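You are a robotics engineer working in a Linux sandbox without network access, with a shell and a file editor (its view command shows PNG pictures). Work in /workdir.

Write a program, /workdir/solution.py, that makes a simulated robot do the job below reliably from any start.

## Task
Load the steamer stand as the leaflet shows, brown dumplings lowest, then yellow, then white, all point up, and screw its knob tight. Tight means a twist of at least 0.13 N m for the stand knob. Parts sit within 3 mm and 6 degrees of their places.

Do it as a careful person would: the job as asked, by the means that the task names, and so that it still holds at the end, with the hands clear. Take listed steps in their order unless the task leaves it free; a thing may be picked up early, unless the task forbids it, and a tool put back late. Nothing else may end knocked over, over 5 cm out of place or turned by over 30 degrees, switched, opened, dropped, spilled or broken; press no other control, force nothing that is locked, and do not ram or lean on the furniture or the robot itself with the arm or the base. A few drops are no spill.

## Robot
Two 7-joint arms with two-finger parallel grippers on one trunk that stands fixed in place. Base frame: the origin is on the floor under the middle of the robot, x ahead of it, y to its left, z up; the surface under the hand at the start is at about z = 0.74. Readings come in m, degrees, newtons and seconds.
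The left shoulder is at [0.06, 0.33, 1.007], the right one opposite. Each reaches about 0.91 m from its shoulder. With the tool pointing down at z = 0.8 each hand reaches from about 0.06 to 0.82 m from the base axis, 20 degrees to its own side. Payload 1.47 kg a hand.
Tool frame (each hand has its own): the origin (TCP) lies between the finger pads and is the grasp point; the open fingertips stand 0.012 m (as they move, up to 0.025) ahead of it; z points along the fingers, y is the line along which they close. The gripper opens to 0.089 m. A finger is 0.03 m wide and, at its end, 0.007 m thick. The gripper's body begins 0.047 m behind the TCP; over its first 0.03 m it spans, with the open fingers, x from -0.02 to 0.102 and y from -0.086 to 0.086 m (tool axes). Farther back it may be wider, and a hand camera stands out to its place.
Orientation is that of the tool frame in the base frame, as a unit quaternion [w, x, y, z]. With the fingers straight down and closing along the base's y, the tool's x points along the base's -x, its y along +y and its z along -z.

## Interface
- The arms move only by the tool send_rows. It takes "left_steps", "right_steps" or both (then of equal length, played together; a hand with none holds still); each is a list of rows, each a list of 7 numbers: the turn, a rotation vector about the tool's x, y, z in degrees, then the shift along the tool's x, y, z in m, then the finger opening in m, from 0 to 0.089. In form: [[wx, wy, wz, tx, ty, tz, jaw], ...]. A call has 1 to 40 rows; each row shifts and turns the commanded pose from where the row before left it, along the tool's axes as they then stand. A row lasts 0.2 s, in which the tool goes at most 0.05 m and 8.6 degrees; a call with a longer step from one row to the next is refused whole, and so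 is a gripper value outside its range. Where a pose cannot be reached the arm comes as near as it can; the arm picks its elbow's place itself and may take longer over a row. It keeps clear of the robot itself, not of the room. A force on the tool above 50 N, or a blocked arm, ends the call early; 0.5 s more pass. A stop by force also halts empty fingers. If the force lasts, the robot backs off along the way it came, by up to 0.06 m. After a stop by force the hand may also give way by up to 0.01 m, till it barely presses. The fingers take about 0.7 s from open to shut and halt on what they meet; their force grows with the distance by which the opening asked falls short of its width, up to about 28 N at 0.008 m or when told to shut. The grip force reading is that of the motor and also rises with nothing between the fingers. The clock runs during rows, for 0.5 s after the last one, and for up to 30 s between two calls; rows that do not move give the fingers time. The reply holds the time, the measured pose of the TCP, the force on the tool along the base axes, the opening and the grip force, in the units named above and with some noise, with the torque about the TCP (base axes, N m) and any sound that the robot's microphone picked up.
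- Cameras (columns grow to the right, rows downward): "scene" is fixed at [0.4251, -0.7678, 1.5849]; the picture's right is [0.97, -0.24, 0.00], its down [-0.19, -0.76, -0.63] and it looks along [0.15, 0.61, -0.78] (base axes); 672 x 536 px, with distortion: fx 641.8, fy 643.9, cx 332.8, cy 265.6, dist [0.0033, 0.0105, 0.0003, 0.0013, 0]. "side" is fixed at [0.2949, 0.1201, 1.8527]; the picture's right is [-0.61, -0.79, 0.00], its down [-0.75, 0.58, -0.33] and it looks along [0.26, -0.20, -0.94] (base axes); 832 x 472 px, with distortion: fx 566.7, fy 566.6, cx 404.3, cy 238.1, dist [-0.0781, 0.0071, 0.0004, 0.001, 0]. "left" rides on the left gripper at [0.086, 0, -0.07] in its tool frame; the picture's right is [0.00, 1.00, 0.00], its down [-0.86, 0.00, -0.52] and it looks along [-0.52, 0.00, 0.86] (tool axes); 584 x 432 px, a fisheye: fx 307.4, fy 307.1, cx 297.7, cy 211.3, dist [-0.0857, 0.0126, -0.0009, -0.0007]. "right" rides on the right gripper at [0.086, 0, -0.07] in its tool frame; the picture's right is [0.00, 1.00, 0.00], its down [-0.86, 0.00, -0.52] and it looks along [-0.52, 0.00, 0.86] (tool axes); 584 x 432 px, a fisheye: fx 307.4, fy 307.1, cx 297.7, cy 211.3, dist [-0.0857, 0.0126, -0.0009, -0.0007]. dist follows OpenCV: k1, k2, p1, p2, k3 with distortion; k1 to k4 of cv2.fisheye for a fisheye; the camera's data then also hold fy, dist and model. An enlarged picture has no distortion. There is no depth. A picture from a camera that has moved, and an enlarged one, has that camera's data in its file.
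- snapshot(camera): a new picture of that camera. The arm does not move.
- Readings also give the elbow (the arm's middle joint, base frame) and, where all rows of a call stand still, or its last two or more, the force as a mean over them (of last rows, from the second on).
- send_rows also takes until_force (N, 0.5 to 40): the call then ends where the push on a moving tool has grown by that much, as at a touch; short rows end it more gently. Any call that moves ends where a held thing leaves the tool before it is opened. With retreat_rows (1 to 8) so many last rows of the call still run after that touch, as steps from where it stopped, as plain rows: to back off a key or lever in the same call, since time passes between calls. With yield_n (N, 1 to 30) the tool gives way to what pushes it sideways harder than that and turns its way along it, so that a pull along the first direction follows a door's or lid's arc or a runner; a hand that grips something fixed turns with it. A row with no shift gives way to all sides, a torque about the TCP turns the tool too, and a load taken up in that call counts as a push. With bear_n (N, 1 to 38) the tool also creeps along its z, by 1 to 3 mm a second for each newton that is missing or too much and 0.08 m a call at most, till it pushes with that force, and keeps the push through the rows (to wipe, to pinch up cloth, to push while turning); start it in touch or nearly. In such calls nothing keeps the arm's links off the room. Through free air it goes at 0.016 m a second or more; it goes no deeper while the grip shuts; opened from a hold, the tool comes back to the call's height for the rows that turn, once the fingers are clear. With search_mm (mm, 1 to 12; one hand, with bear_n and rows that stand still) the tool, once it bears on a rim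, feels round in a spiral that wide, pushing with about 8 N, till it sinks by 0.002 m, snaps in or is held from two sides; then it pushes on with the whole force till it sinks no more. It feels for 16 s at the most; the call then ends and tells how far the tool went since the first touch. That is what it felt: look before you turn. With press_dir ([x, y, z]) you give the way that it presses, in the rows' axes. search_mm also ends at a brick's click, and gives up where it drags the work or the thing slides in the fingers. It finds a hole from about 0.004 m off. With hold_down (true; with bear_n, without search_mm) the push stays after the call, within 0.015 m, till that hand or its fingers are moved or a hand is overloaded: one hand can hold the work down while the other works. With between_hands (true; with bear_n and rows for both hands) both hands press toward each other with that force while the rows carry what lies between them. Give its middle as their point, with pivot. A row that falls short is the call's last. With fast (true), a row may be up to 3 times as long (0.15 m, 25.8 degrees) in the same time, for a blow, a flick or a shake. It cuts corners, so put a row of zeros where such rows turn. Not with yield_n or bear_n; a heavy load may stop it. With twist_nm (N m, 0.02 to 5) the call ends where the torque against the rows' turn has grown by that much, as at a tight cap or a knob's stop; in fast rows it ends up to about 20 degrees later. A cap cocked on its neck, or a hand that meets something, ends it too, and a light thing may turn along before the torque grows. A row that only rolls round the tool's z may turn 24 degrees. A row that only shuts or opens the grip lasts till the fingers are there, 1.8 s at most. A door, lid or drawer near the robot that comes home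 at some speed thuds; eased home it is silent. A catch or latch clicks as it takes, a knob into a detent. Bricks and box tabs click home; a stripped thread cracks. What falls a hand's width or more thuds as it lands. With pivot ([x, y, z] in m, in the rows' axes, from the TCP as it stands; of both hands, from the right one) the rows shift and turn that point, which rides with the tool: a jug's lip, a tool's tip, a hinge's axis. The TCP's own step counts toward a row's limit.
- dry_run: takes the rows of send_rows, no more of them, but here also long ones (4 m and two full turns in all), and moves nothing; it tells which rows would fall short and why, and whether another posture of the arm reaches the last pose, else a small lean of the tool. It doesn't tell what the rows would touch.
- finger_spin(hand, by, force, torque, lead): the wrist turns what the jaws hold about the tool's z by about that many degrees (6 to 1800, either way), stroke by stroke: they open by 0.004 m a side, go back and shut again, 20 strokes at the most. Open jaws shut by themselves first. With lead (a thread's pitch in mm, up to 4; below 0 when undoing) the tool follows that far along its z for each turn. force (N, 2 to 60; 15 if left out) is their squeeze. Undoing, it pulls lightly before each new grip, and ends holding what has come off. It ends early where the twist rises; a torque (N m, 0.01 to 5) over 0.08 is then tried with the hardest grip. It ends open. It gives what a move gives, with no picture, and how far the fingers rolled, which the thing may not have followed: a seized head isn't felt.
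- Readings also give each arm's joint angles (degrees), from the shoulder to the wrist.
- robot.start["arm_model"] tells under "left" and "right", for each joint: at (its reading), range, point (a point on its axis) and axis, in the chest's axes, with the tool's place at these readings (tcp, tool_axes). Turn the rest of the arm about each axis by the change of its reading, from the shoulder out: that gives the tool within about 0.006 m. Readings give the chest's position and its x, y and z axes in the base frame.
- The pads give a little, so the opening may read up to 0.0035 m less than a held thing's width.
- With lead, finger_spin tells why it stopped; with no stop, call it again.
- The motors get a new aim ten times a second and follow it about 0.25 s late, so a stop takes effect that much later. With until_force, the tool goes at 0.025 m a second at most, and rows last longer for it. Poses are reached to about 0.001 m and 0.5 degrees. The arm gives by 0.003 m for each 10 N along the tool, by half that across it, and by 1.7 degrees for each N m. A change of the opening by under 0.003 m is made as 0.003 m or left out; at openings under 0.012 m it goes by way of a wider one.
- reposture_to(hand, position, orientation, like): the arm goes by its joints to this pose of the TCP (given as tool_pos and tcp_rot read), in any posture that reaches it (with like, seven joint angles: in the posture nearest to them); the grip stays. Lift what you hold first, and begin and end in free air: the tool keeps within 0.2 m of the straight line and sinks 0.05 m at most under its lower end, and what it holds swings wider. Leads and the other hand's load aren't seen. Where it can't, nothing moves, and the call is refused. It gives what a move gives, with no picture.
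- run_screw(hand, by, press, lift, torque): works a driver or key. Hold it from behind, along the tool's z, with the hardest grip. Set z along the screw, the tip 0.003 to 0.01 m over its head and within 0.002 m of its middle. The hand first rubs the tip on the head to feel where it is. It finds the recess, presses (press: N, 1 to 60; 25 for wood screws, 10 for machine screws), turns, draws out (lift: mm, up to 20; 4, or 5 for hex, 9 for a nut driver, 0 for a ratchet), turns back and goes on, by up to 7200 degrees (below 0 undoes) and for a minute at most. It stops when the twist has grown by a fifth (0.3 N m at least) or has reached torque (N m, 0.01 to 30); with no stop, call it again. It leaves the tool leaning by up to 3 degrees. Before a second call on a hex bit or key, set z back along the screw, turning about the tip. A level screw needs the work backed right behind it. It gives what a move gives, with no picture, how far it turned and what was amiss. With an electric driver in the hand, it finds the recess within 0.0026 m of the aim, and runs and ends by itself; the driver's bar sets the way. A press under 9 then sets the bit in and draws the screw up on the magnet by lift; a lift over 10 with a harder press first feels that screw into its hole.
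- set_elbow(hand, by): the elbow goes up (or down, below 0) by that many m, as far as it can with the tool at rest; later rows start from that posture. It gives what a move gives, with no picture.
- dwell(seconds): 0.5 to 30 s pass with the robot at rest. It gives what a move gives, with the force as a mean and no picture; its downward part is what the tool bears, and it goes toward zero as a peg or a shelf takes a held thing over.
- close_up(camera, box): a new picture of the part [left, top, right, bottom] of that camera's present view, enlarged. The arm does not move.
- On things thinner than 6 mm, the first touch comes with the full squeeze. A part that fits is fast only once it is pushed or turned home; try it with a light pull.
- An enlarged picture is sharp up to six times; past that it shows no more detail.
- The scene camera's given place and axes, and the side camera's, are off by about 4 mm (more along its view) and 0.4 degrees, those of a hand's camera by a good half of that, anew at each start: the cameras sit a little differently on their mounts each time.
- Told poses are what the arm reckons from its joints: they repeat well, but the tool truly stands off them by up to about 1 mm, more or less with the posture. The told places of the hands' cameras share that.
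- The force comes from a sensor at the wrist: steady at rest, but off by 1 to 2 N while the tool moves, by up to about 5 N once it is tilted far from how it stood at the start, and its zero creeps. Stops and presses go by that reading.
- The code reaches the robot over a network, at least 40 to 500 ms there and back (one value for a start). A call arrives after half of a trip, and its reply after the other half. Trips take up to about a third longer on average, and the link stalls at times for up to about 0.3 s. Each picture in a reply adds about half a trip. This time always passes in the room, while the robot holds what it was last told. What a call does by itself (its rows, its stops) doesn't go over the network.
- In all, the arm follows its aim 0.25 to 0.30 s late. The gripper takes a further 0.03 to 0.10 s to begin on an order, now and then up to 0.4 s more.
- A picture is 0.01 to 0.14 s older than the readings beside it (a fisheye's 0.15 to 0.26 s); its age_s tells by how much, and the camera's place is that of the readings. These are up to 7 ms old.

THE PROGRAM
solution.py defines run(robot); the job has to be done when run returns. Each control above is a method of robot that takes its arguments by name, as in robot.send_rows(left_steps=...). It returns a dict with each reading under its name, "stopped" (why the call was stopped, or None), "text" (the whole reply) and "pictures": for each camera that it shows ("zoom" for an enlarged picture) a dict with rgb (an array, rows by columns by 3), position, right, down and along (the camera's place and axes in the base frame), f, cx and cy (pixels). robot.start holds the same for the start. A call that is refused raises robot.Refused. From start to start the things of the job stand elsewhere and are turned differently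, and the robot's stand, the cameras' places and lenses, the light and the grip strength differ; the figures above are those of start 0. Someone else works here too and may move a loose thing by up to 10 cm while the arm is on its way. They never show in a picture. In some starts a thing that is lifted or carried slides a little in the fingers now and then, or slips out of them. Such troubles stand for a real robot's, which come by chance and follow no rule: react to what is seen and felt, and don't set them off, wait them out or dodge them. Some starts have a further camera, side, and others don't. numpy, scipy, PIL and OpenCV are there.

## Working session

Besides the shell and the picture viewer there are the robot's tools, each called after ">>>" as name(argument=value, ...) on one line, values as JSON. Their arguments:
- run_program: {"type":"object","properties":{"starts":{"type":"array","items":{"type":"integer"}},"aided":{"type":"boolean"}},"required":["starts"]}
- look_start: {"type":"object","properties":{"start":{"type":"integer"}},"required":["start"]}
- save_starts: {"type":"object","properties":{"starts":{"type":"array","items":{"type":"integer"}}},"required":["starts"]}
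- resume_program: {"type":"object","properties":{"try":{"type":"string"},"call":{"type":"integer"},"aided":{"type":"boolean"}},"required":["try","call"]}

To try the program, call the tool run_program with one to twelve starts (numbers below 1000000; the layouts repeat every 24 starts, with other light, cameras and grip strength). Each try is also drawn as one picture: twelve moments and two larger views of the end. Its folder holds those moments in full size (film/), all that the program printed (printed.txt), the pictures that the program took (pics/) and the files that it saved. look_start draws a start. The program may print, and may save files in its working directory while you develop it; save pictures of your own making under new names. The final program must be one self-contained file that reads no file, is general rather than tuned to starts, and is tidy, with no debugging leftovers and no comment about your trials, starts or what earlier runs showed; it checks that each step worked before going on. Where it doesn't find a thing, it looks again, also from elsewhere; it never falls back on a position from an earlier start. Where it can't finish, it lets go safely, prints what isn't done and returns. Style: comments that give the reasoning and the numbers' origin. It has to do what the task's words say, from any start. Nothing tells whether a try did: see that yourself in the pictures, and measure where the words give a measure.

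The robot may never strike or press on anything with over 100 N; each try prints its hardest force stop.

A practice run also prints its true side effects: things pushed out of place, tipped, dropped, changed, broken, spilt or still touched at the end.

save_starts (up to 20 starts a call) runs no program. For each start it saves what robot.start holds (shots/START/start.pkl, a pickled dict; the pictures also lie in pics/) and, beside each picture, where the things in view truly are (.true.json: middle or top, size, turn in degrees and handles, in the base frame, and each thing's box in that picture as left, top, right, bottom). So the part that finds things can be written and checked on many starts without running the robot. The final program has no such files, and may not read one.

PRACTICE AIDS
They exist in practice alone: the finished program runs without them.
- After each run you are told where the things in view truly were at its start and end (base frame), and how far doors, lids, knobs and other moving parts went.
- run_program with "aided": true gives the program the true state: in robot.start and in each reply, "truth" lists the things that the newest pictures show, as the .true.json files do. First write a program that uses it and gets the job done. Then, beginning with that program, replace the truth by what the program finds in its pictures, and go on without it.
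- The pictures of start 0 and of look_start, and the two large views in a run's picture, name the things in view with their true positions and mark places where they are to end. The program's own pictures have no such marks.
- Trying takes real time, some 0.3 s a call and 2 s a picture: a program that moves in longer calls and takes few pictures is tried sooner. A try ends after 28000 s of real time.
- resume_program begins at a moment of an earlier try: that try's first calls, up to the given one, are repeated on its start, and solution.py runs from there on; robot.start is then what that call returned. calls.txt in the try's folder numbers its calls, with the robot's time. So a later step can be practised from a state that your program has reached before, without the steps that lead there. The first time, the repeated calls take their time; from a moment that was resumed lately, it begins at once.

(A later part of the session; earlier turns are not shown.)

```bash
cd /workdir && grep -h -B4 -A2 ' nudge ' runs/044_*/log.txt | grep ' placed \| nudge \| fell ' | sed 's/<[^>]*>//' | cut -c1-130 | head -80; grep -B9 MISHAP runs/044_start7[247]/log.txt | cut -c12-220 | grep -v ' near '
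```

```text
83 173s v17 fell (-0.9 -1.2 4.7) tilt0 0.0326 0.0000
86 176s v18 placed  [-0.0015 -0.0012 0.0000] | truth brown dumpling [-0.9, -1.0, 0.2] tilt 0
88 182s v18 nudge (0.8 -0.2 5.3) tilt0 0.0303 0.2000
91 185s v19 placed  [-0.0001 -0.0004 0.0000] | truth brown dumpling [-1.4, -0.3, 0.2] tilt 0
214 426s v41 fell (-0.8 -0.7 4.7) tilt0 0.0333 0.1000
217 430s v42 placed  [-0.0018 -0.0004 0.0000] | truth yellow dumpling [-0.9, -1.4, 0.2] tilt 0
219 435s v42 nudge (-0.2 -0.9 5.1) tilt1 0.0311 0.0000
222 438s v43 placed  [-0.0008 0.0003 0.0000] | truth yellow dumpling [-0.9, -0.7, 0.2] tilt 0
291 586s v57 fell (0.8 -0.9 4.1) tilt0 0.0333 0.1000
294 590s v58 placed  [0.0019 0.0001 0.0000] | truth yellow dumpling [0.8, 0.0, 0.2] tilt 0
296 595s v58 nudge (1.2 -0.7 5.4) tilt0 0.0311 0.0000
299 598s v59 placed  [0.0006 -0.0002 0.0000] | truth yellow dumpling [0.4, -0.1, 0.2] tilt 0
84 141s v17 fell (-2.9 -0.8 5.5) tilt0 0.0325 0.1000
87 144s v18 placed  [-0.0019 0.0005 0.0000] | truth brown dumpling [0.2, -0.4, 0.2] tilt 0
89 148s v18 nudge (-2.1 -1.0 4.8) tilt1 0.0304 0.0000
92 151s v19 placed  [-0.0011 0.0014 0.0000] | truth brown dumpling [-0.1, -0.6, 0.2] tilt 0
112 188s v22 fell (1.3 1.3 4.7) tilt0 0.0333 0.0000
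115 190s v23 placed  [-0.0008 -0.0017 0.0000] | truth brown dumpling [0.4, -0.3, 0.2] tilt 0
117 195s v23 nudge (-0.4 0.7 4.9) tilt0 0.0311 0.0000
120 197s v24 placed  [-0.0001 -0.0013 0.0000] | truth brown dumpling [0.1, 0.1, 0.2] tilt 0
226 360s v42 fell (2.6 -1.4 3.9) tilt0 0.0336 0.1000
229 363s v43 placed  [0.0007 -0.0020 0.0000] | truth yellow dumpling [-0.5, -0.3, 0.2] tilt 0
231 367s v43 nudge (2.0 -0.8 4.0) tilt1 0.0304 0.4000
234 370s v44 placed  [0.0008 -0.0015 0.0000] | truth yellow dumpling [-0.2, -0.7, 0.2] tilt 0
256 463s v51 fell (-0.4 1.0 4.7) tilt1 0.0323 0.0000
259 466s v52 placed  [-0.0018 -0.0002 0.0000] | truth yellow dumpling [0.0, -0.1, 0.2] tilt 0
261 470s v52 nudge (-0.1 0.7 3.9) tilt1 0.0304 0.1000
264 474s v53 placed  [-0.0014 0.0001 0.0000] | truth yellow dumpling [0.5, 0.2, 0.2] tilt 0
426 681s v89 fell (0.3 2.0 4.2) tilt0 0.0332 0.0000
429 684s v90 placed  [0.0017 -0.0001 0.0000] | truth white dumpling [1.0, -1.1, 0.2] tilt 0
431 688s v90 nudge (1.0 1.2 5.4) tilt0 0.0312 0.1000
434 691s v91 placed  [0.0010 -0.0010 0.0000] | truth white dumpling [0.5, -1.0, 0.2] tilt 0
474 758s v98 fell (2.1 2.1 4.9) tilt0 0.0332 0.2000
477 760s v99 placed  [0.0032 0.0018 0.0000] | truth white dumpling [1.3, -0.8, 0.2] tilt 0
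479 764s v99 nudge (2.7 0.4 5.5) tilt0 0.0312 0.0000
482 767s v100 placed  [0.0033 0.0015 0.0000] | truth white dumpling [1.5, -0.1, 0.2] tilt 0
107 220s v21 fell (-0.8 2.3 3.9) tilt0 0.0333 0.0000
110 224s v22 placed  [0.0006 0.0017 0.0000] | truth brown dumpling [-0.3, -1.4, 0.2] tilt 0
112 229s v22 nudge (-0.3 1.1 4.4) tilt0 0.0312 0.0000
115 232s v23 placed  [-0.0002 0.0004 0.0000] | truth brown dumpling [-1.0, -0.6, 0.2] tilt 0
344 650s v64 fell (0.4 -0.9 4.8) tilt0 0.0325 0.0000
347 654s v65 placed  [-0.0016 -0.0008 0.0000] | truth white dumpling [-0.3, -1.4, 0.2] tilt 0
349 658s v65 nudge (0.7 -0.7 3.8) tilt0 0.0304 0.1000
352 662s v66 placed  [-0.0010 -0.0000 0.0000] | truth white dumpling [-0.8, -0.3, 0.2] tilt 0
126 244s v25 fell (0.6 -1.0 3.9) tilt0 0.0325 0.0000
129 248s v26 placed  [-0.0016 -0.0005 0.0000] | truth brown dumpling [-0.8, 0.0, 0.2] tilt 0
131 252s v26 nudge (0.1 -0.8 4.3) tilt0 0.0304 0.0000
134 256s v27 placed  [-0.0014 0.0002 0.0000] | truth brown dumpling [-0.7, 0.7, 0.2] tilt 0
214 395s v41 fell (1.4 0.7 4.2) tilt0 0.0325 0.1000
217 398s v42 placed  [-0.0023 -0.0004 0.0000] | truth yellow dumpling [-0.7, -0.3, 0.2] tilt 0
219 402s v42 nudge (1.2 0.8 4.5) tilt1 0.0304 0.1000
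222 406s v43 placed  [-0.0010 0.0008 0.0000] | truth yellow dumpling [-0.1, 0.0, 0.2] tilt 0
242 447s v46 fell (0.0 1.4 5.3) tilt0 0.0332 0.1000
245 450s v47 placed  [0.0004 0.0022 0.0000] | truth yellow dumpling [-0.6, 0.2, 0.2] tilt 0
247 455s v47 nudge (0.4 1.3 4.5) tilt0 0.0313 0.2000
250 458s v48 placed  [-0.0002 0.0013 0.0000] | truth yellow dumpling [-1.4, 0.4, 0.2] tilt 0
art72/log.txt-223 441s v43 fetch <yellow [0.4873 -0.3655 0.7440] s0.51 tilt0.0> 0.2544 right 40.3 45
art72/log.txt-229 456s v44 examine <yellow [0.4890 -0.3650 0.7440] s0.85 tilt0.4> | truth yellow dumpling [-0.0, -0.9, 0.7] tilt 0
art72/log.txt-232 464s v44 lowered [-0.0002 -0.0007 -0.0001] [2.1 0.6000 1.2000]
art72/log.txt-233 465s v44 closed 0.0289 8.7
art72/log.txt-234 466s v44 STOPPED stopped in row 1 (right hand): the held thing left the tool; the commanded pose is now the  measured one
art72/log.txt-234 466s v44 gripped [-0.0003 -0.0007 0.0002] 0.0292 5.6
art72/log.txt-235 467s v44 STOPPED stopped in row 2 (right hand): the held thing left the tool; the commanded pose is now the  measured one
art72/log.txt-235 467s v44 SLID yellow [2.0, -0.0, -20.0] tilt 0 at [0.4830 -0.3700 0.7930] 0.0289 0.0000
art72/log.txt:235 467s v44 MISHAP the right hand did not get through (stopped in row 2 (right hand): the held thing left the

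art74/log.txt-157 279s v33 feel -0.0062 [-0.2000 -0.2000 0.4000]
art74/log.txt-158 285s v33 seat 0.0004 [-0.3000 -0.5000 1.2000] 0.0156
art74/log.txt-160 288s v33 fetch <plate [0.5737 0.3275 0.7440] s1.00 tilt0.0 cup-109.0> 0.0360 left -25.3 45
art74/log.txt-167 301s v34 examine <plate [0.5727 0.3284 0.7448] s0.83 tilt0.6 cup-109.1> | truth steamer plate [0.7, 1.5, 0.8] tilt 0
art74/log.txt-170 307s v34 lowered [-0.0005 -0.0002 0.0003] [-0.9000 0.3000 -0.3000]
art74/log.txt-171 308s v34 closed 0.0161 28.1
art74/log.txt-172 310s v34 gripped [-0.0005 -0.0002 0.0004] 0.0161 27.7
art74/log.txt-173 311s v34 STOPPED stopped in row 4 (left hand): the held thing left the tool; the commanded pose is now the  measured one
art74/log.txt-173 311s v34 SLID plate [-0.0, -1.0, -44.0] tilt 0 at [0.5664 0.3313 0.8305] 0.0000 22.7
art74/log.txt:173 311s v34 MISHAP the left hand did not get through (stopped in row 4 (left hand): the held thing left the t

art77/log.txt-98 167s v19 gripped [0.0003 0.0002 -0.0002] 0.0291 1.4000
art77/log.txt-99 169s v19 cup -77.4 -42.6
art77/log.txt-102 175s v20 load 0.0291 1.8000 <brown [0.5478 0.1759 0.7997] s1.00 tilt0.4> <brown [0.5471 0.1759 0.7997] s0.37 tilt0.0> | truth brown dumpling [0.1, -1.1, 0.5] tilt 0
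art77/log.txt-103 175s v21 stack [0.5942 0.1080 0.7400] -140.8
art77/log.txt-105 180s v21 down [0.0002 -0.0002 0.0002] 0.0291 1.4000
art77/log.txt-106 182s v21 fell (-1.8 -1.0 4.3) tilt0 0.0332 0.1000
art77/log.txt-109 184s v22 placed None None
art77/log.txt:109 184s v22 MISHAP a brown dumpling does not sit right

art77/log.txt-246 396s v52 stack [0.5933 0.1076 0.7400] -140.7
art77/log.txt-248 401s v52 down [-0.0001 0.0010 -0.0000] 0.0296 1.7000
art77/log.txt-249 402s v52 fell (-2.3 0.3 4.6) tilt0 0.0332 0.0000
art77/log.txt-252 406s v53 placed <yellow [0.5878 0.1447 0.8005] s0.51 tilt1.0> [0.0006 0.0002 0.0000] | truth yellow dumpling [1.8, -1.0, 0.2] tilt 0
art77/log.txt-253 407s v53 fetch <yellow [0.4942 -0.1893 0.7440] s0.64 tilt0.0> 1.0686 right 63.0 45
art77/log.txt-259 421s v54 examine None
art77/log.txt-268 430s v57 pose None None 3
art77/log.txt:268 430s v57 MISHAP the yellow dumpling is not where it was seen
```

```bash
cd /workdir; for s in 74 75; do grep -A14 ' seat ' runs/044_start$s/log.txt | tail -16 | grep -v ' near ' | cut -c1-200; grep twists runs/044_start$s/log.txt; done; sed -n '515,535p' runs/044_start74/calls.txt
```

```text
--
506 867s v96 seat 0.0008 [-0.2000 -0.6000 0.5000] 0.0297
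514 880s v97 stack [0.6656 0.0732 0.7400] -145.5
515 880s v98 knob <knob [0.6651 0.0733 0.8910] s0.28 tilt0.0> [0.6656 0.0732 0.7400] | truth spacer sleeve [1.1, 1.3, 30.0] tilt 0
526 904s v98 stroke 123.6 0.0297 [-2.2 -0.7000 5.0] 0.0300 0.0000 [-93.0]
533 918s v98 stroke 123.6 0.0297 [-3.8 -0.4000 7.7] 0.0200 0.0100 [-93.0]
540 933s v98 stroke 123.5 0.0297 [-3.3 -0.2000 8.6] 0.0000 0.0000 [-93.0]
547 946s v98 stroke 124.3 0.0293 [-5.8 1.8000 11.4] 0.0300 0.0000 [-93.0]
554 960s v98 stroke 123.6 0.0297 [-6.4 1.9000 12.7] 0.0300 0.0100 [-93.0]
561 975s v98 stroke 123.5 0.0297 [-7.0 1.7000 12.9] 0.0200 0.0000 [-93.0]
568 990s v98 stroke 123.4 0.0297 [-6.1 2.3 12.7] 0.0200 0.0100 [-93.0]
575 1006s v98 stroke 124.0 0.0293 [1.0000 1.6000 8.3] 0.0400 0.0000 [-95.0]
582 1019s v98 STOPPED stopped in row 4 (left hand): the torque grew by the amount asked; the commanded pose is n ow the measured one
582 1019s v98 stroke -78.6 0.0297 [-0.5000 -0.3000 0.8000] -0.0300 0.0000 [-97.0]
601 1049s v98 twists [0 0 0.1000 0.1200 0.1300 0.2100 0.2000 0.2300 0.2300 0.1900 0.1700 0.1300 0.1200 0.1100 0.1600 0.2700 0.1800 0.2200 0.2300 0.2900] [-0.7000 -0.2000 12.0] [-100.0]
601 1049s v98 twists [0 0 0.1000 0.1200 0.1300 0.2100 0.2000 0.2300 0.2300 0.1900 0.1700 0.1300 0.1200 0.1100 0.1600 0.2700 0.1800 0.2200 0.2300 0.2900] [-0.7000 -0.2000 12.0] [-100.0]
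--
445 775s v82 seat 0.0012 [1.3000 2.3 0.9000] 0.0297
450 780s v83 stack [0.5529 -0.0244 0.7400] -150.4
451 780s v84 knob <knob [0.5527 -0.0235 0.8910] s0.28 tilt0.0> [0.5529 -0.0244 0.7400] | truth spacer sleeve [-0.3, -1.5, 30.0] tilt 0
459 798s v84 stroke 120.1 0.0297 [3.0 3.7 6.8] 0.0200 0.0000 [-94.0]
466 812s v84 stroke 120.7 0.0297 [-0.9000 2.7 10.0] 0.0200 0.0000 [-96.0]
473 828s v84 stroke 120.6 0.0297 [-0.6000 3.3 11.7] 0.0200 0.0000 [-96.0]
480 843s v84 stroke 120.4 0.0291 [-1.2000 1.5000 12.2] 0.0200 0.0000 [-95.0]
487 857s v84 stroke 120.2 0.0297 [-2.5 2.5 16.0] 0.0200 0.0000 [-95.0]
494 872s v84 stroke 120.8 0.0297 [-1.9000 2.3 14.4] 0.0200 0.0000 [-95.0]
501 887s v84 stroke 120.0 0.0291 [-2.6 -0.6000 16.0] 0.0200 0.0000 [-95.0]
508 902s v84 stroke 119.9 0.0297 [-2.5 0.6000 16.1] 0.0300 -0.0100 [-95.0]
515 914s v84 STOPPED stopped in row 4 (right hand): the torque grew by the amount asked; the commanded pose is  now the measured one
515 914s v84 stroke -61.9 0.0297 [1.1000 2.0 0.9000] -0.0600 0.0000 [-95.0]
535 945s v84 twists [0 0 0.0700 0.1000 0.0300 0.1400 0.1700 0.1000 0.0900 0.1700 0.1900 0.1400 0.1600 0.1800 0.2200 0.1300 0.1800 0.1200 0.1300 0.2500 0.2700] [3.5 1.8000 9.9] [-97.0]
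535 945s v84 twists [0 0 0.0700 0.1000 0.0300 0.1400 0.1700 0.1000 0.0900 0.1700 0.1900 0.1400 0.1600 0.1800 0.2200 0.1300 0.1800 0.1200 0.1300 0.2500 0.2700] [3.5 1.8000 9.9] [-97.0]
515 880.6 s close_up
516 882.1 s dry_run
517 884.5 s send_rows
518 887.3 s reposture_to
519 887.7 s dry_run
520 889.7 s send_rows
521 892.8 s send_rows
522 895.0 s send_rows
523 896.3 s send_rows
524 898.0 s send_rows
525 899.5 s send_rows
526 903.6 s send_rows
527 905.1 s send_rows
528 906.3 s send_rows
529 909.5 s send_rows
530 910.9 s send_rows
531 912.0 s send_rows
532 913.6 s send_rows
533 918.0 s send_rows
534 919.5 s send_rows
535 920.7 s send_rows
```

```bash
cd /workdir && wc -l src/*.py && ls exp
```

```text
  160 src/a_head.py
  148 src/b_view.py
  275 src/c_find.py
  249 src/d_arm.py
  176 src/d_scene.py
  571 src/e_job.py
 1579 total
c1.py
e10.py
e2.py
e3.py
e4.py
e5.py
e6.py
e7.py
e8.py
e9.py
g1.py
g2.py
g3.py
k1.py
k2.py
log.py
m1.py
r1.py
s1.py
s2.py
s3.py
sab.py
sab2.py
```

```bash
cd /workdir && cat src/a_head.py src/d_arm.py
```

```text
"""Loads the steamer stand and screws its knob tight.

The leaflet's order, from below: three times a plate, three dumplings (brown, then yellow, then
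white) and a sleeve; then the knob. Everything is found with the hands' cameras, first in a survey
from above and again from close by just before it is touched. Each step checks its own outcome.
After a mishap the hands are emptied, the table is surveyed anew and the step begins again.

Lengths are in metres unless they are multiplied by MM, and angles are in degrees. A pose is a
pair (TCP, matrix whose columns are the tool's axes) in the base frame. The sizes of the steamer's
parts and of the hand were measured in pictures. A score of a fit runs from 0 to 1; its limits
lie between what the thing itself scores and what wood, trays and glints do.
"""
from dataclasses import dataclass, field, replace
from functools import lru_cache
from itertools import islice, product

import cv2
import numpy as np
from scipy import ndimage
from scipy.optimize import least_squares
from scipy.spatial.distance import cdist
from scipy.spatial.transform import Rotation
from scipy.stats import siegelslopes

MM = 0.001
UP = np.array([0.0, 0.0, 1.0])
OPEN = 0.089

# Heights, measured in pictures and by touch; they belong to the table and the steamer.
TABLE, TRAY, RIM = 0.740, 0.744, 0.752      # the table, a tray's floor, a tray's rim
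BOSS, ROD_TOP = 0.754, 0.899                # where the first plate rests, where the rod ends
STOREY = 0.044                              # a plate and a sleeve, 22 mm each
FACE = 0.012                                # a plate's face over its underside
CUP_OUT, CUP_DEPTH = 0.0375, 0.0095         # a cup's distance from the rod, and its depth
PLAY = 0.005                                # a dumpling's 3 mm of play in it, and the error of measuring
KNOB_REST = 0.891                           # the knob's underside as it sits on the thread's start
HOVER = 0.045 * UP                          # from a grip to where the hand is clear of the parts
CALM = 0.85                                 # the share of a joint's range that leaves a safe margin
SWING = 30                                  # the hand points this far aside, to keep the wrist bent
COLOURS = ("brown", "yellow", "white")
NAMES = {"plate": "plate", "sleeve": "sleeve", "knob": "knob", **{colour: colour + " dumpling" for colour in COLOURS}}


class Stuck(Exception):
    """The job cannot go on."""


class Mishap(Exception):
    """A step went wrong in a way that another look and another try may mend."""


@dataclass
class Shape:
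    profile: tuple  # the outline as (radius, height) in mm, from the underside up
    grip: float     # how far over the underside the pads' low corners go
    width: float    # the opening that is read while it is held
    jaw: float      # the opening to ask for
    tilts: tuple    # the angles at which it can come to rest on a level surface
    sure: float     # the least score of a close look from above while it stands upright


# A dumpling is widest 6 mm over its underside and narrows from there on, so the pads have to
# reach below that. An opening of 29 mm holds it with 1 to 3 N, well under the 7 N that dent.
DUMPLING = Shape(((12, 0), (15.8, 6), (14.8, 14), (9, 21), (1, 31.5)), 0.0015, 0.0297, 0.029, (0, 59, 99, 130), 0.2)
SHAPES = {"plate": Shape(((65, 0), (65, 15), (8, 15), (8, 22)), 0.0135, 0.0156, 0, (0,), 0),    # held by its hub
          "sleeve": Shape(((8, 0), (8, 22)), 0.006, 0.0156, 0, (0, 90), 0.5),
          "knob": Shape(((14.7, 0), (14.7, 23), (12, 28)), 0.008, 0.030, 0, (0, 90, 180), 0.4),
          **dict.fromkeys(COLOURS, DUMPLING)}


def heading(degrees):
    """The level unit vector(s) at that angle from the base's x axis."""
    a = np.radians(degrees)
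    return np.stack([np.cos(a), np.sin(a), 0 * a], -1)


def leaning(tilt, azimuth):
    """The unit vector that leans by tilt from the vertical toward azimuth."""
    return heading(azimuth) * np.sin(np.radians(tilt)) + UP * np.cos(np.radians(tilt))


def bearing(vector):
    return float(np.degrees(np.arctan2(vector[1], vector[0])))


def wrap(degrees, period=360):
    return (degrees + period / 2) % period - period / 2


def at_height(point, z):
    return np.array([point[0], point[1], z])


def apart(a, b):
    """Level distance between points."""
    return np.linalg.norm((np.asarray(a)[..., :2] - np.asarray(b)[..., :2]), axis=-1)


def turn(degrees):
    """The matrix of a rotation vector in degrees."""
    return Rotation.from_rotvec(np.radians(degrees)).as_matrix()


def turn_between(start, end):
    """The rotation vector, in degrees and in start's axes, that leads to end."""
    return np.degrees(Rotation.from_matrix(start.T @ end).as_rotvec())


def upright(axis):
    """The least rotation that stands an axis upright."""
    return turn(tilt_of(axis) * heading(bearing(axis) - 90))


def tilt_of(axis):
    return float(np.degrees(np.arctan2(np.hypot(axis[0], axis[1]), axis[2])))


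def tool_axes(azimuth, lean=45):
    """Fingers leaning from the vertical toward azimuth, closing level, the camera on top."""
    along = leaning(180 - lean, azimuth)
    across = heading(azimuth - 90)
    return np.column_stack([np.cross(across, along), across, along])


def finger_reach(gap):
    """How far the fingertips stand ahead of the TCP: they swing on 55 mm links, from
    12 mm when open to 25 mm when nearly shut."""
    return np.sqrt(0.055 ** 2 - ((gap - 0.018) / 2) ** 2) - 0.030


def corner_pose(point, azimuth, gap, lean=45):
    """The pose (TCP, axes) with the pads' low corners either side of point.

    Leaning 45 degrees, the hand reaches into a cup beside the rod and in among the
    dumplings, and its camera looks straight down on what it holds.
    """
    axes = tool_axes(azimuth, lean)
    return point - axes @ (-0.015, 0, finger_reach(gap)), axes


def moved(pose, by):
    return pose[0] + by, pose[1]


def over(pose, floor, gap):
    """The pose, raised if need be till the fingertips are 1.2 mm over the height floor."""
    corners = np.array(list(product((-0.015, 0.015), (-gap / 2 - 0.008, gap / 2 + 0.008), [finger_reach(gap)])))
    return moved(pose, max(0, floor + 0.0012 - (pose[0] + corners @ pose[1].T)[:, 2].min()) * UP)


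def hand_boxes(gap):
    """The hand as boxes (low corner, high corner) in the tool frame, measured in pictures."""
    g, z = gap / 2 / MM, finger_reach(gap) / MM
    boxes = [((-22, -55, -170), (28, 55, -47)),     # body
             ((-56, -25, -121), (-22, 25, -83)),    # block under the body
             ((77, -13, -100), (111, 13, -67))]     # camera
    for x, y0, y1, z0, z1 in ((15, g, g + 8, z - 13, z), (15, g, g + 14, z - 40, z - 13),
                              (20, g, g + 42, -65, z - 40)):
        boxes += [((-x, y0, z0), (x, y1, z1)), ((-x, -y1, z0), (x, -y0, z1))]
    return np.array(boxes) * MM


def between(start, end, step, angle, least=1):
    """The poses that divide the straight way from start to end, the last being end."""
    spin = turn_between(start[1], end[1])
    count = max(int(max(np.linalg.norm(end[0] - start[0]) / step, np.linalg.norm(spin) / angle) + 1), least)
    return [(start[0] + share * (end[0] - start[0]), start[1] @ turn(share * spin))
            for share in np.arange(1, count + 1) / count]


def azimuth_of(pose):
    return bearing(pose[1][:, 1]) + 90


def grip_pose(part, azimuth, lean=45):
    tcp, axes = corner_pose(part.shape.grip * UP, azimuth, part.shape.width, lean)
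    tip = upright(part.axis).T
    return part.foot + tip @ tcp, tip @ axes


def in_hand(part, pose):
    """A part as a load, in the tool frame of that pose."""
    tcp, axes = pose
    return Part(part.kind, axes.T @ (part.foot - tcp), axis=axes.T @ part.axis, cup=part.cup - azimuth_of(pose))


def holding(load, foot, azimuth):
    """The pose in which a load stands upright with its underside at foot."""
    axes = tool_axes(azimuth)
    axes = upright(axes @ load.axis) @ axes
    return foot - axes @ load.foot, axes


@lru_cache
def hand_points(gap):
    """The hand's faces as balls (x, y, z, radius) so close that the rod cannot pass between."""
    found = []
    for low, high in hand_boxes(gap):
        step, radius = (0.003, 0) if min(high - low) < 0.02 else (0.01, 0.005)
        low, high = low + 0.6 * radius, high - 0.6 * radius
        grid = np.stack(np.meshgrid(*[np.linspace(a, b, int((b - a) / step) + 2) for a, b in zip(low, high)]), -1)
        found.append(np.insert(grid[((grid == low) | (grid == high)).any(-1)], 3, radius, axis=1))
    return np.vstack(found)


class Chain:
    """Foresees an arm's joint angles, for many postures at once.

    The robot follows a straight way with the least turn of its joints. Where the upper arm
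    is upright and the hand in line with the forearm, as they tend to be over this table,
    that can spin the shoulder to its end, and then the arm shakes hard.
    """

    def __init__(self, model, chest):
        self.at, self.axes, self.tool = np.array(model["at"]), np.array(model["axis"]), np.transpose(model["tool_axes"])
        self.points, self.tcp = np.add(model["point"], chest), np.add(model["tcp"], chest)
        self.sense = np.sign(self.axes[0, 2])    # one arm counts its turns backward

    def step(self, joints, pose):
        """The joints after a step of Newton's method toward a pose, and how far off they were."""
        rot, shift, axes, points = np.eye(3)[None], np.zeros((len(joints), 3)), [], []
        for axis, point, change in zip(self.axes, self.points, (joints - self.at).T):
            points.append(shift + rot @ point)
            rot = rot @ turn(change[:, None] * axis)
            axes.append(rot @ axis)
            shift = points[-1] - rot @ point
        tcp = shift + rot @ self.tcp
        error = np.c_[pose[0] - tcp, Rotation.from_matrix(pose[1] @ (rot @ self.tool).transpose(0, 2, 1)).as_rotvec()]
        effect = np.concatenate([np.cross(axes, tcp - points), axes], 2).transpose(1, 0, 2)
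        off = np.linalg.norm(error, axis=1)
        damping = (1e-5 + off ** 2)[:, None, None] * np.eye(6)
        change = effect @ np.linalg.solve(effect.transpose(0, 2, 1) @ effect + damping, error[..., None])
        return joints + np.degrees(change[..., 0]), off

    def follow(self, joints, poses):
        """For straight ways through these poses: how near the joints that turn a link about itself
        get to their ends (1 at the end, more if a pose is out of reach), and how far all of them go.
        The third joint is the one that runs away, so it is given a wider margin."""
        twist, way, joints = 0, 0, np.atleast_2d(joints)
        for start, end in zip(poses, poses[1:]):
            for pose in between(start, end, 0.008, 2):
                last, (joints, off) = joints, self.step(self.step(joints, pose)[0], pose)
                twist = np.maximum(twist, (abs(joints[:, ::2]) / (175, 130, 175, 175)).max(1) + (off > 0.004))
                way += np.linalg.norm(joints - last, axis=1)
        return twist, way

    def posture_for(self, poses):
        """The posture at the first pose from which the way through the others is the calmest."""
        first = self.sense * bearing(poses[0][0] - self.points[0])
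        joints = np.array([(first - elbow, 15 * lean, elbow, 130, wrist, bend, -wrist) for elbow, lean, (wrist, bend) in
                           product((-60, -30, 0, 30, 60), (-1, 1), ((0, -15), (-70, 25), (0, 25), (70, 25)))], float)
        for _ in range(25):
            joints, off = self.step(joints, poses[0])
        twist, way = self.follow(joints, poses)
        return joints[np.argmin(way / 500 + twist + abs(joints[:, 2]) / 175 + (twist > CALM) + 100 * off)]


class Arm:
    """One arm with its gripper and camera."""

    def __init__(self, robot, side):
        self.robot, self.side = robot, side
        self.note(robot.start)
        self.chain = Chain(robot.start["arm_model"][side], robot.start["chest position"])
        self.shoulder = self.chain.points[0]
        self.jaw = min(self.gap, OPEN)
        self.calibrate(robot.start["pictures"][side])
        self.load = None    # the held part, in the tool frame
        self.source = None  # the pose in which it was picked up

    def note(self, reply):
        w, x, y, z = reply[self.side + "_tcp_rot"]
        self.axes = Rotation.from_quat([x, y, z, w]).as_matrix()
        self.tcp = np.array(reply[self.side + "_tool_pos"])
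        self.force = np.array(reply[self.side + "_wrist_force"])
        self.torque = np.array(reply[self.side + "_wrist_torque"])
        self.gap = reply[self.side + "_finger_gap"]
        self.squeeze = reply[self.side + "_finger_force"]
        self.joints = reply[self.side + "_joint angles"]
        self.reply = reply
        return reply

    @property
    def pose(self):
        return self.tcp, self.axes

    @property
    def azimuth(self):
        return azimuth_of(self.pose)

    def rows(self, poses, step, angle):
        rows, last = [], self.pose
        for goal in poses:
            if rows and np.allclose(goal[0], last[0]) and np.allclose(goal[1], last[1]):
                continue
            for pose in between(last, goal, step, angle):
                rows.append([*turn_between(last[1], pose[1]), *last[1].T @ (pose[0] - last[0]), self.jaw])
                last = pose
            rows.append([0, 0, 0, 0, 0, 0, self.jaw])    # so that the corner is not cut
        return [[float(value) for value in row] for row in rows]

    def send(self, rows, **limits):
        """Plays rows; tells whether they all ran."""
        for first in range(0, len(rows), 40):
            if self.note(self.robot.send_rows(**{self.side + "_steps": rows[first:first + 40]}, **limits))["stopped"]:
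                return False
        return True

    def move(self, *poses, step=0.04, **limits):
        """Goes straight from pose to pose and lets the arm settle; tells whether it got there."""
        rows = self.rows(poses, step, 8)
        return self.send(rows + rows[-1:], **limits) and np.linalg.norm(self.tcp - poses[-1][0]) < 0.008

    def go(self, *poses, **options):
        if not self.move(*poses, **options):
            raise Mishap(f"the {self.side} hand did not get through ({self.reply['stopped'] or 'out of reach'})")

    def reaches(self, *poses):
        reply = self.robot.dry_run(**{self.side + "_steps": self.rows(poses, 0.2, 45)})
        return not any("would fall short" in key for key in reply)

    def grip(self, jaw):
        self.jaw = jaw
        self.send([[0, 0, 0, 0, 0, 0, jaw]])

    def rest(self):
        self.send([[0, 0, 0, 0, 0, 0, self.jaw]] * 3)

    def roll(self, degrees, rate, lead=0, **limits):
        """Turns about the tool's axis, rate degrees a row, going lead along it in all."""
        count = int(abs(degrees) / rate) + 1
        return self.send([[0, 0, float(degrees / count), 0, 0, float(lead / count), self.jaw]] * count, **limits)

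    def press(self, depth, degrees=0):
        """A short step along and about the tool's axis, with still rows for a steady reading."""
        self.send([[0, 0, degrees / 2, 0, 0, depth / 2, self.jaw]] * 2 + [[0, 0, 0, 0, 0, 0, self.jaw]] * 2)

    @property
    def rolled(self):
        """The last joint's angle, growing as a right-hand screw is driven."""
        return self.chain.sense * self.joints[6]

    def reposture(self, pose, *onward):
        """Goes to a pose by the joints, into a good posture for the way on from there."""
        x, y, z, w = Rotation.from_matrix(pose[1]).as_quat().tolist()
        self.note(self.robot.reposture_to(hand=self.side, position=pose[0].tolist(), orientation=[w, x, y, z],
                                          like=self.chain.posture_for([pose, *onward]).tolist()))

    def swing(self, pose):
        """How far the fingers point to the left of the line from the shoulder."""
        return wrap(azimuth_of(pose) - bearing(pose[0] - self.shoulder))

    def wrist(self, pose):
        """The wrist joint lies 0.247 behind the TCP and 0.076 off the tool's axis, toward
        the shoulder (from the arm model); it gets 0.642 from the shoulder at most."""
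        along = pose[1][:, 2]
        back = pose[0] - 0.247 * along
        side = self.shoulder - back
        side -= along * (side @ along)
        return back + 0.076 * side / np.linalg.norm(side)

    def strain(self, pose):
        """0 while the arm is comfortable, 1 where it is stretched or folded to its limit."""
        span = np.linalg.norm(self.wrist(pose) - self.shoulder)
        return max(0, (span - 0.595) / 0.047, (0.25 - span) / 0.08)

    def balls(self, pose, gap, load=None):
        """The hand, the wrist, the forearm's end and the load as balls, for clearance()."""
        tcp, axes = pose
        hand = hand_points(round(gap, 3))
        wrist = self.wrist(pose)
        joints = np.vstack([np.linspace(tcp - 0.19 * axes[:, 2], tcp - 0.27 * axes[:, 2], 3),
                            np.linspace(wrist, (wrist + self.shoulder) / 2 + 0.05 * UP, 6)])
        found = [np.column_stack([tcp + hand[:, :3] @ axes.T, hand[:, 3]]), np.insert(joints, 3, 0.055, axis=1)]
        if load:
            ring = tcp + axes @ load.foot + 0.008 * UP + max(load.radius - 0.01, 0) * heading(np.arange(0, 360, 10))
            found.append(np.insert(ring, 3, 0.012, axis=1))
        return np.vstack(found)

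    def calibrate(self, picture):
        """Fits the camera's mount to a picture of the open fingers; the told one serves till a fit succeeds."""
        self.lens, self.mount_axes = picture, self.axes.T @ camera_axes(picture)
        self.told = self.axes.T @ (picture["position"] - self.tcp)
        mount = fit_mount(View(picture, self.told, self.mount_axes), self.gap)
        self.fitted = mount is not None
        self.mount = mount if self.fitted else self.told

    def look(self, point, half):
        """An enlarged view of what lies within about half of point."""
        wide = View(self.lens, self.tcp + self.axes @ self.mount, self.axes @ self.mount_axes)
        size = self.lens["rgb"].shape[1::-1]
        reach = np.clip(self.lens["f"] * np.arctan(half / np.linalg.norm(point - wide.place)), 40, 200)
        middle = np.clip(wide.pixels(point), reach, np.array(size) - reach)
        box = [int(v) for v in (*middle - reach, *middle + reach)]
        picture = self.robot.close_up(camera=self.side, box=box)["pictures"]["zoom"]
        self.axes = camera_axes(picture) @ self.mount_axes.T    # newer and finer than the readings
        self.tcp = picture["position"] - self.axes @ self.told
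        view = View(picture, self.tcp + self.axes @ self.mount, camera_axes(picture), point)
        view.hide_hand(self.tcp, self.axes, self.gap)
        return view

    def held(self):
        """The held part in the base frame."""
        return Part(self.load.kind, self.tcp + self.axes @ self.load.foot, axis=self.axes @ self.load.axis,
                    cup=self.load.cup + self.azimuth)

    def holds(self):
        """A dumpling hardly keeps the fingers from their aim, but it loads their motor."""
        return self.gap > self.load.shape.width - 0.004 and self.squeeze > 0.35
```

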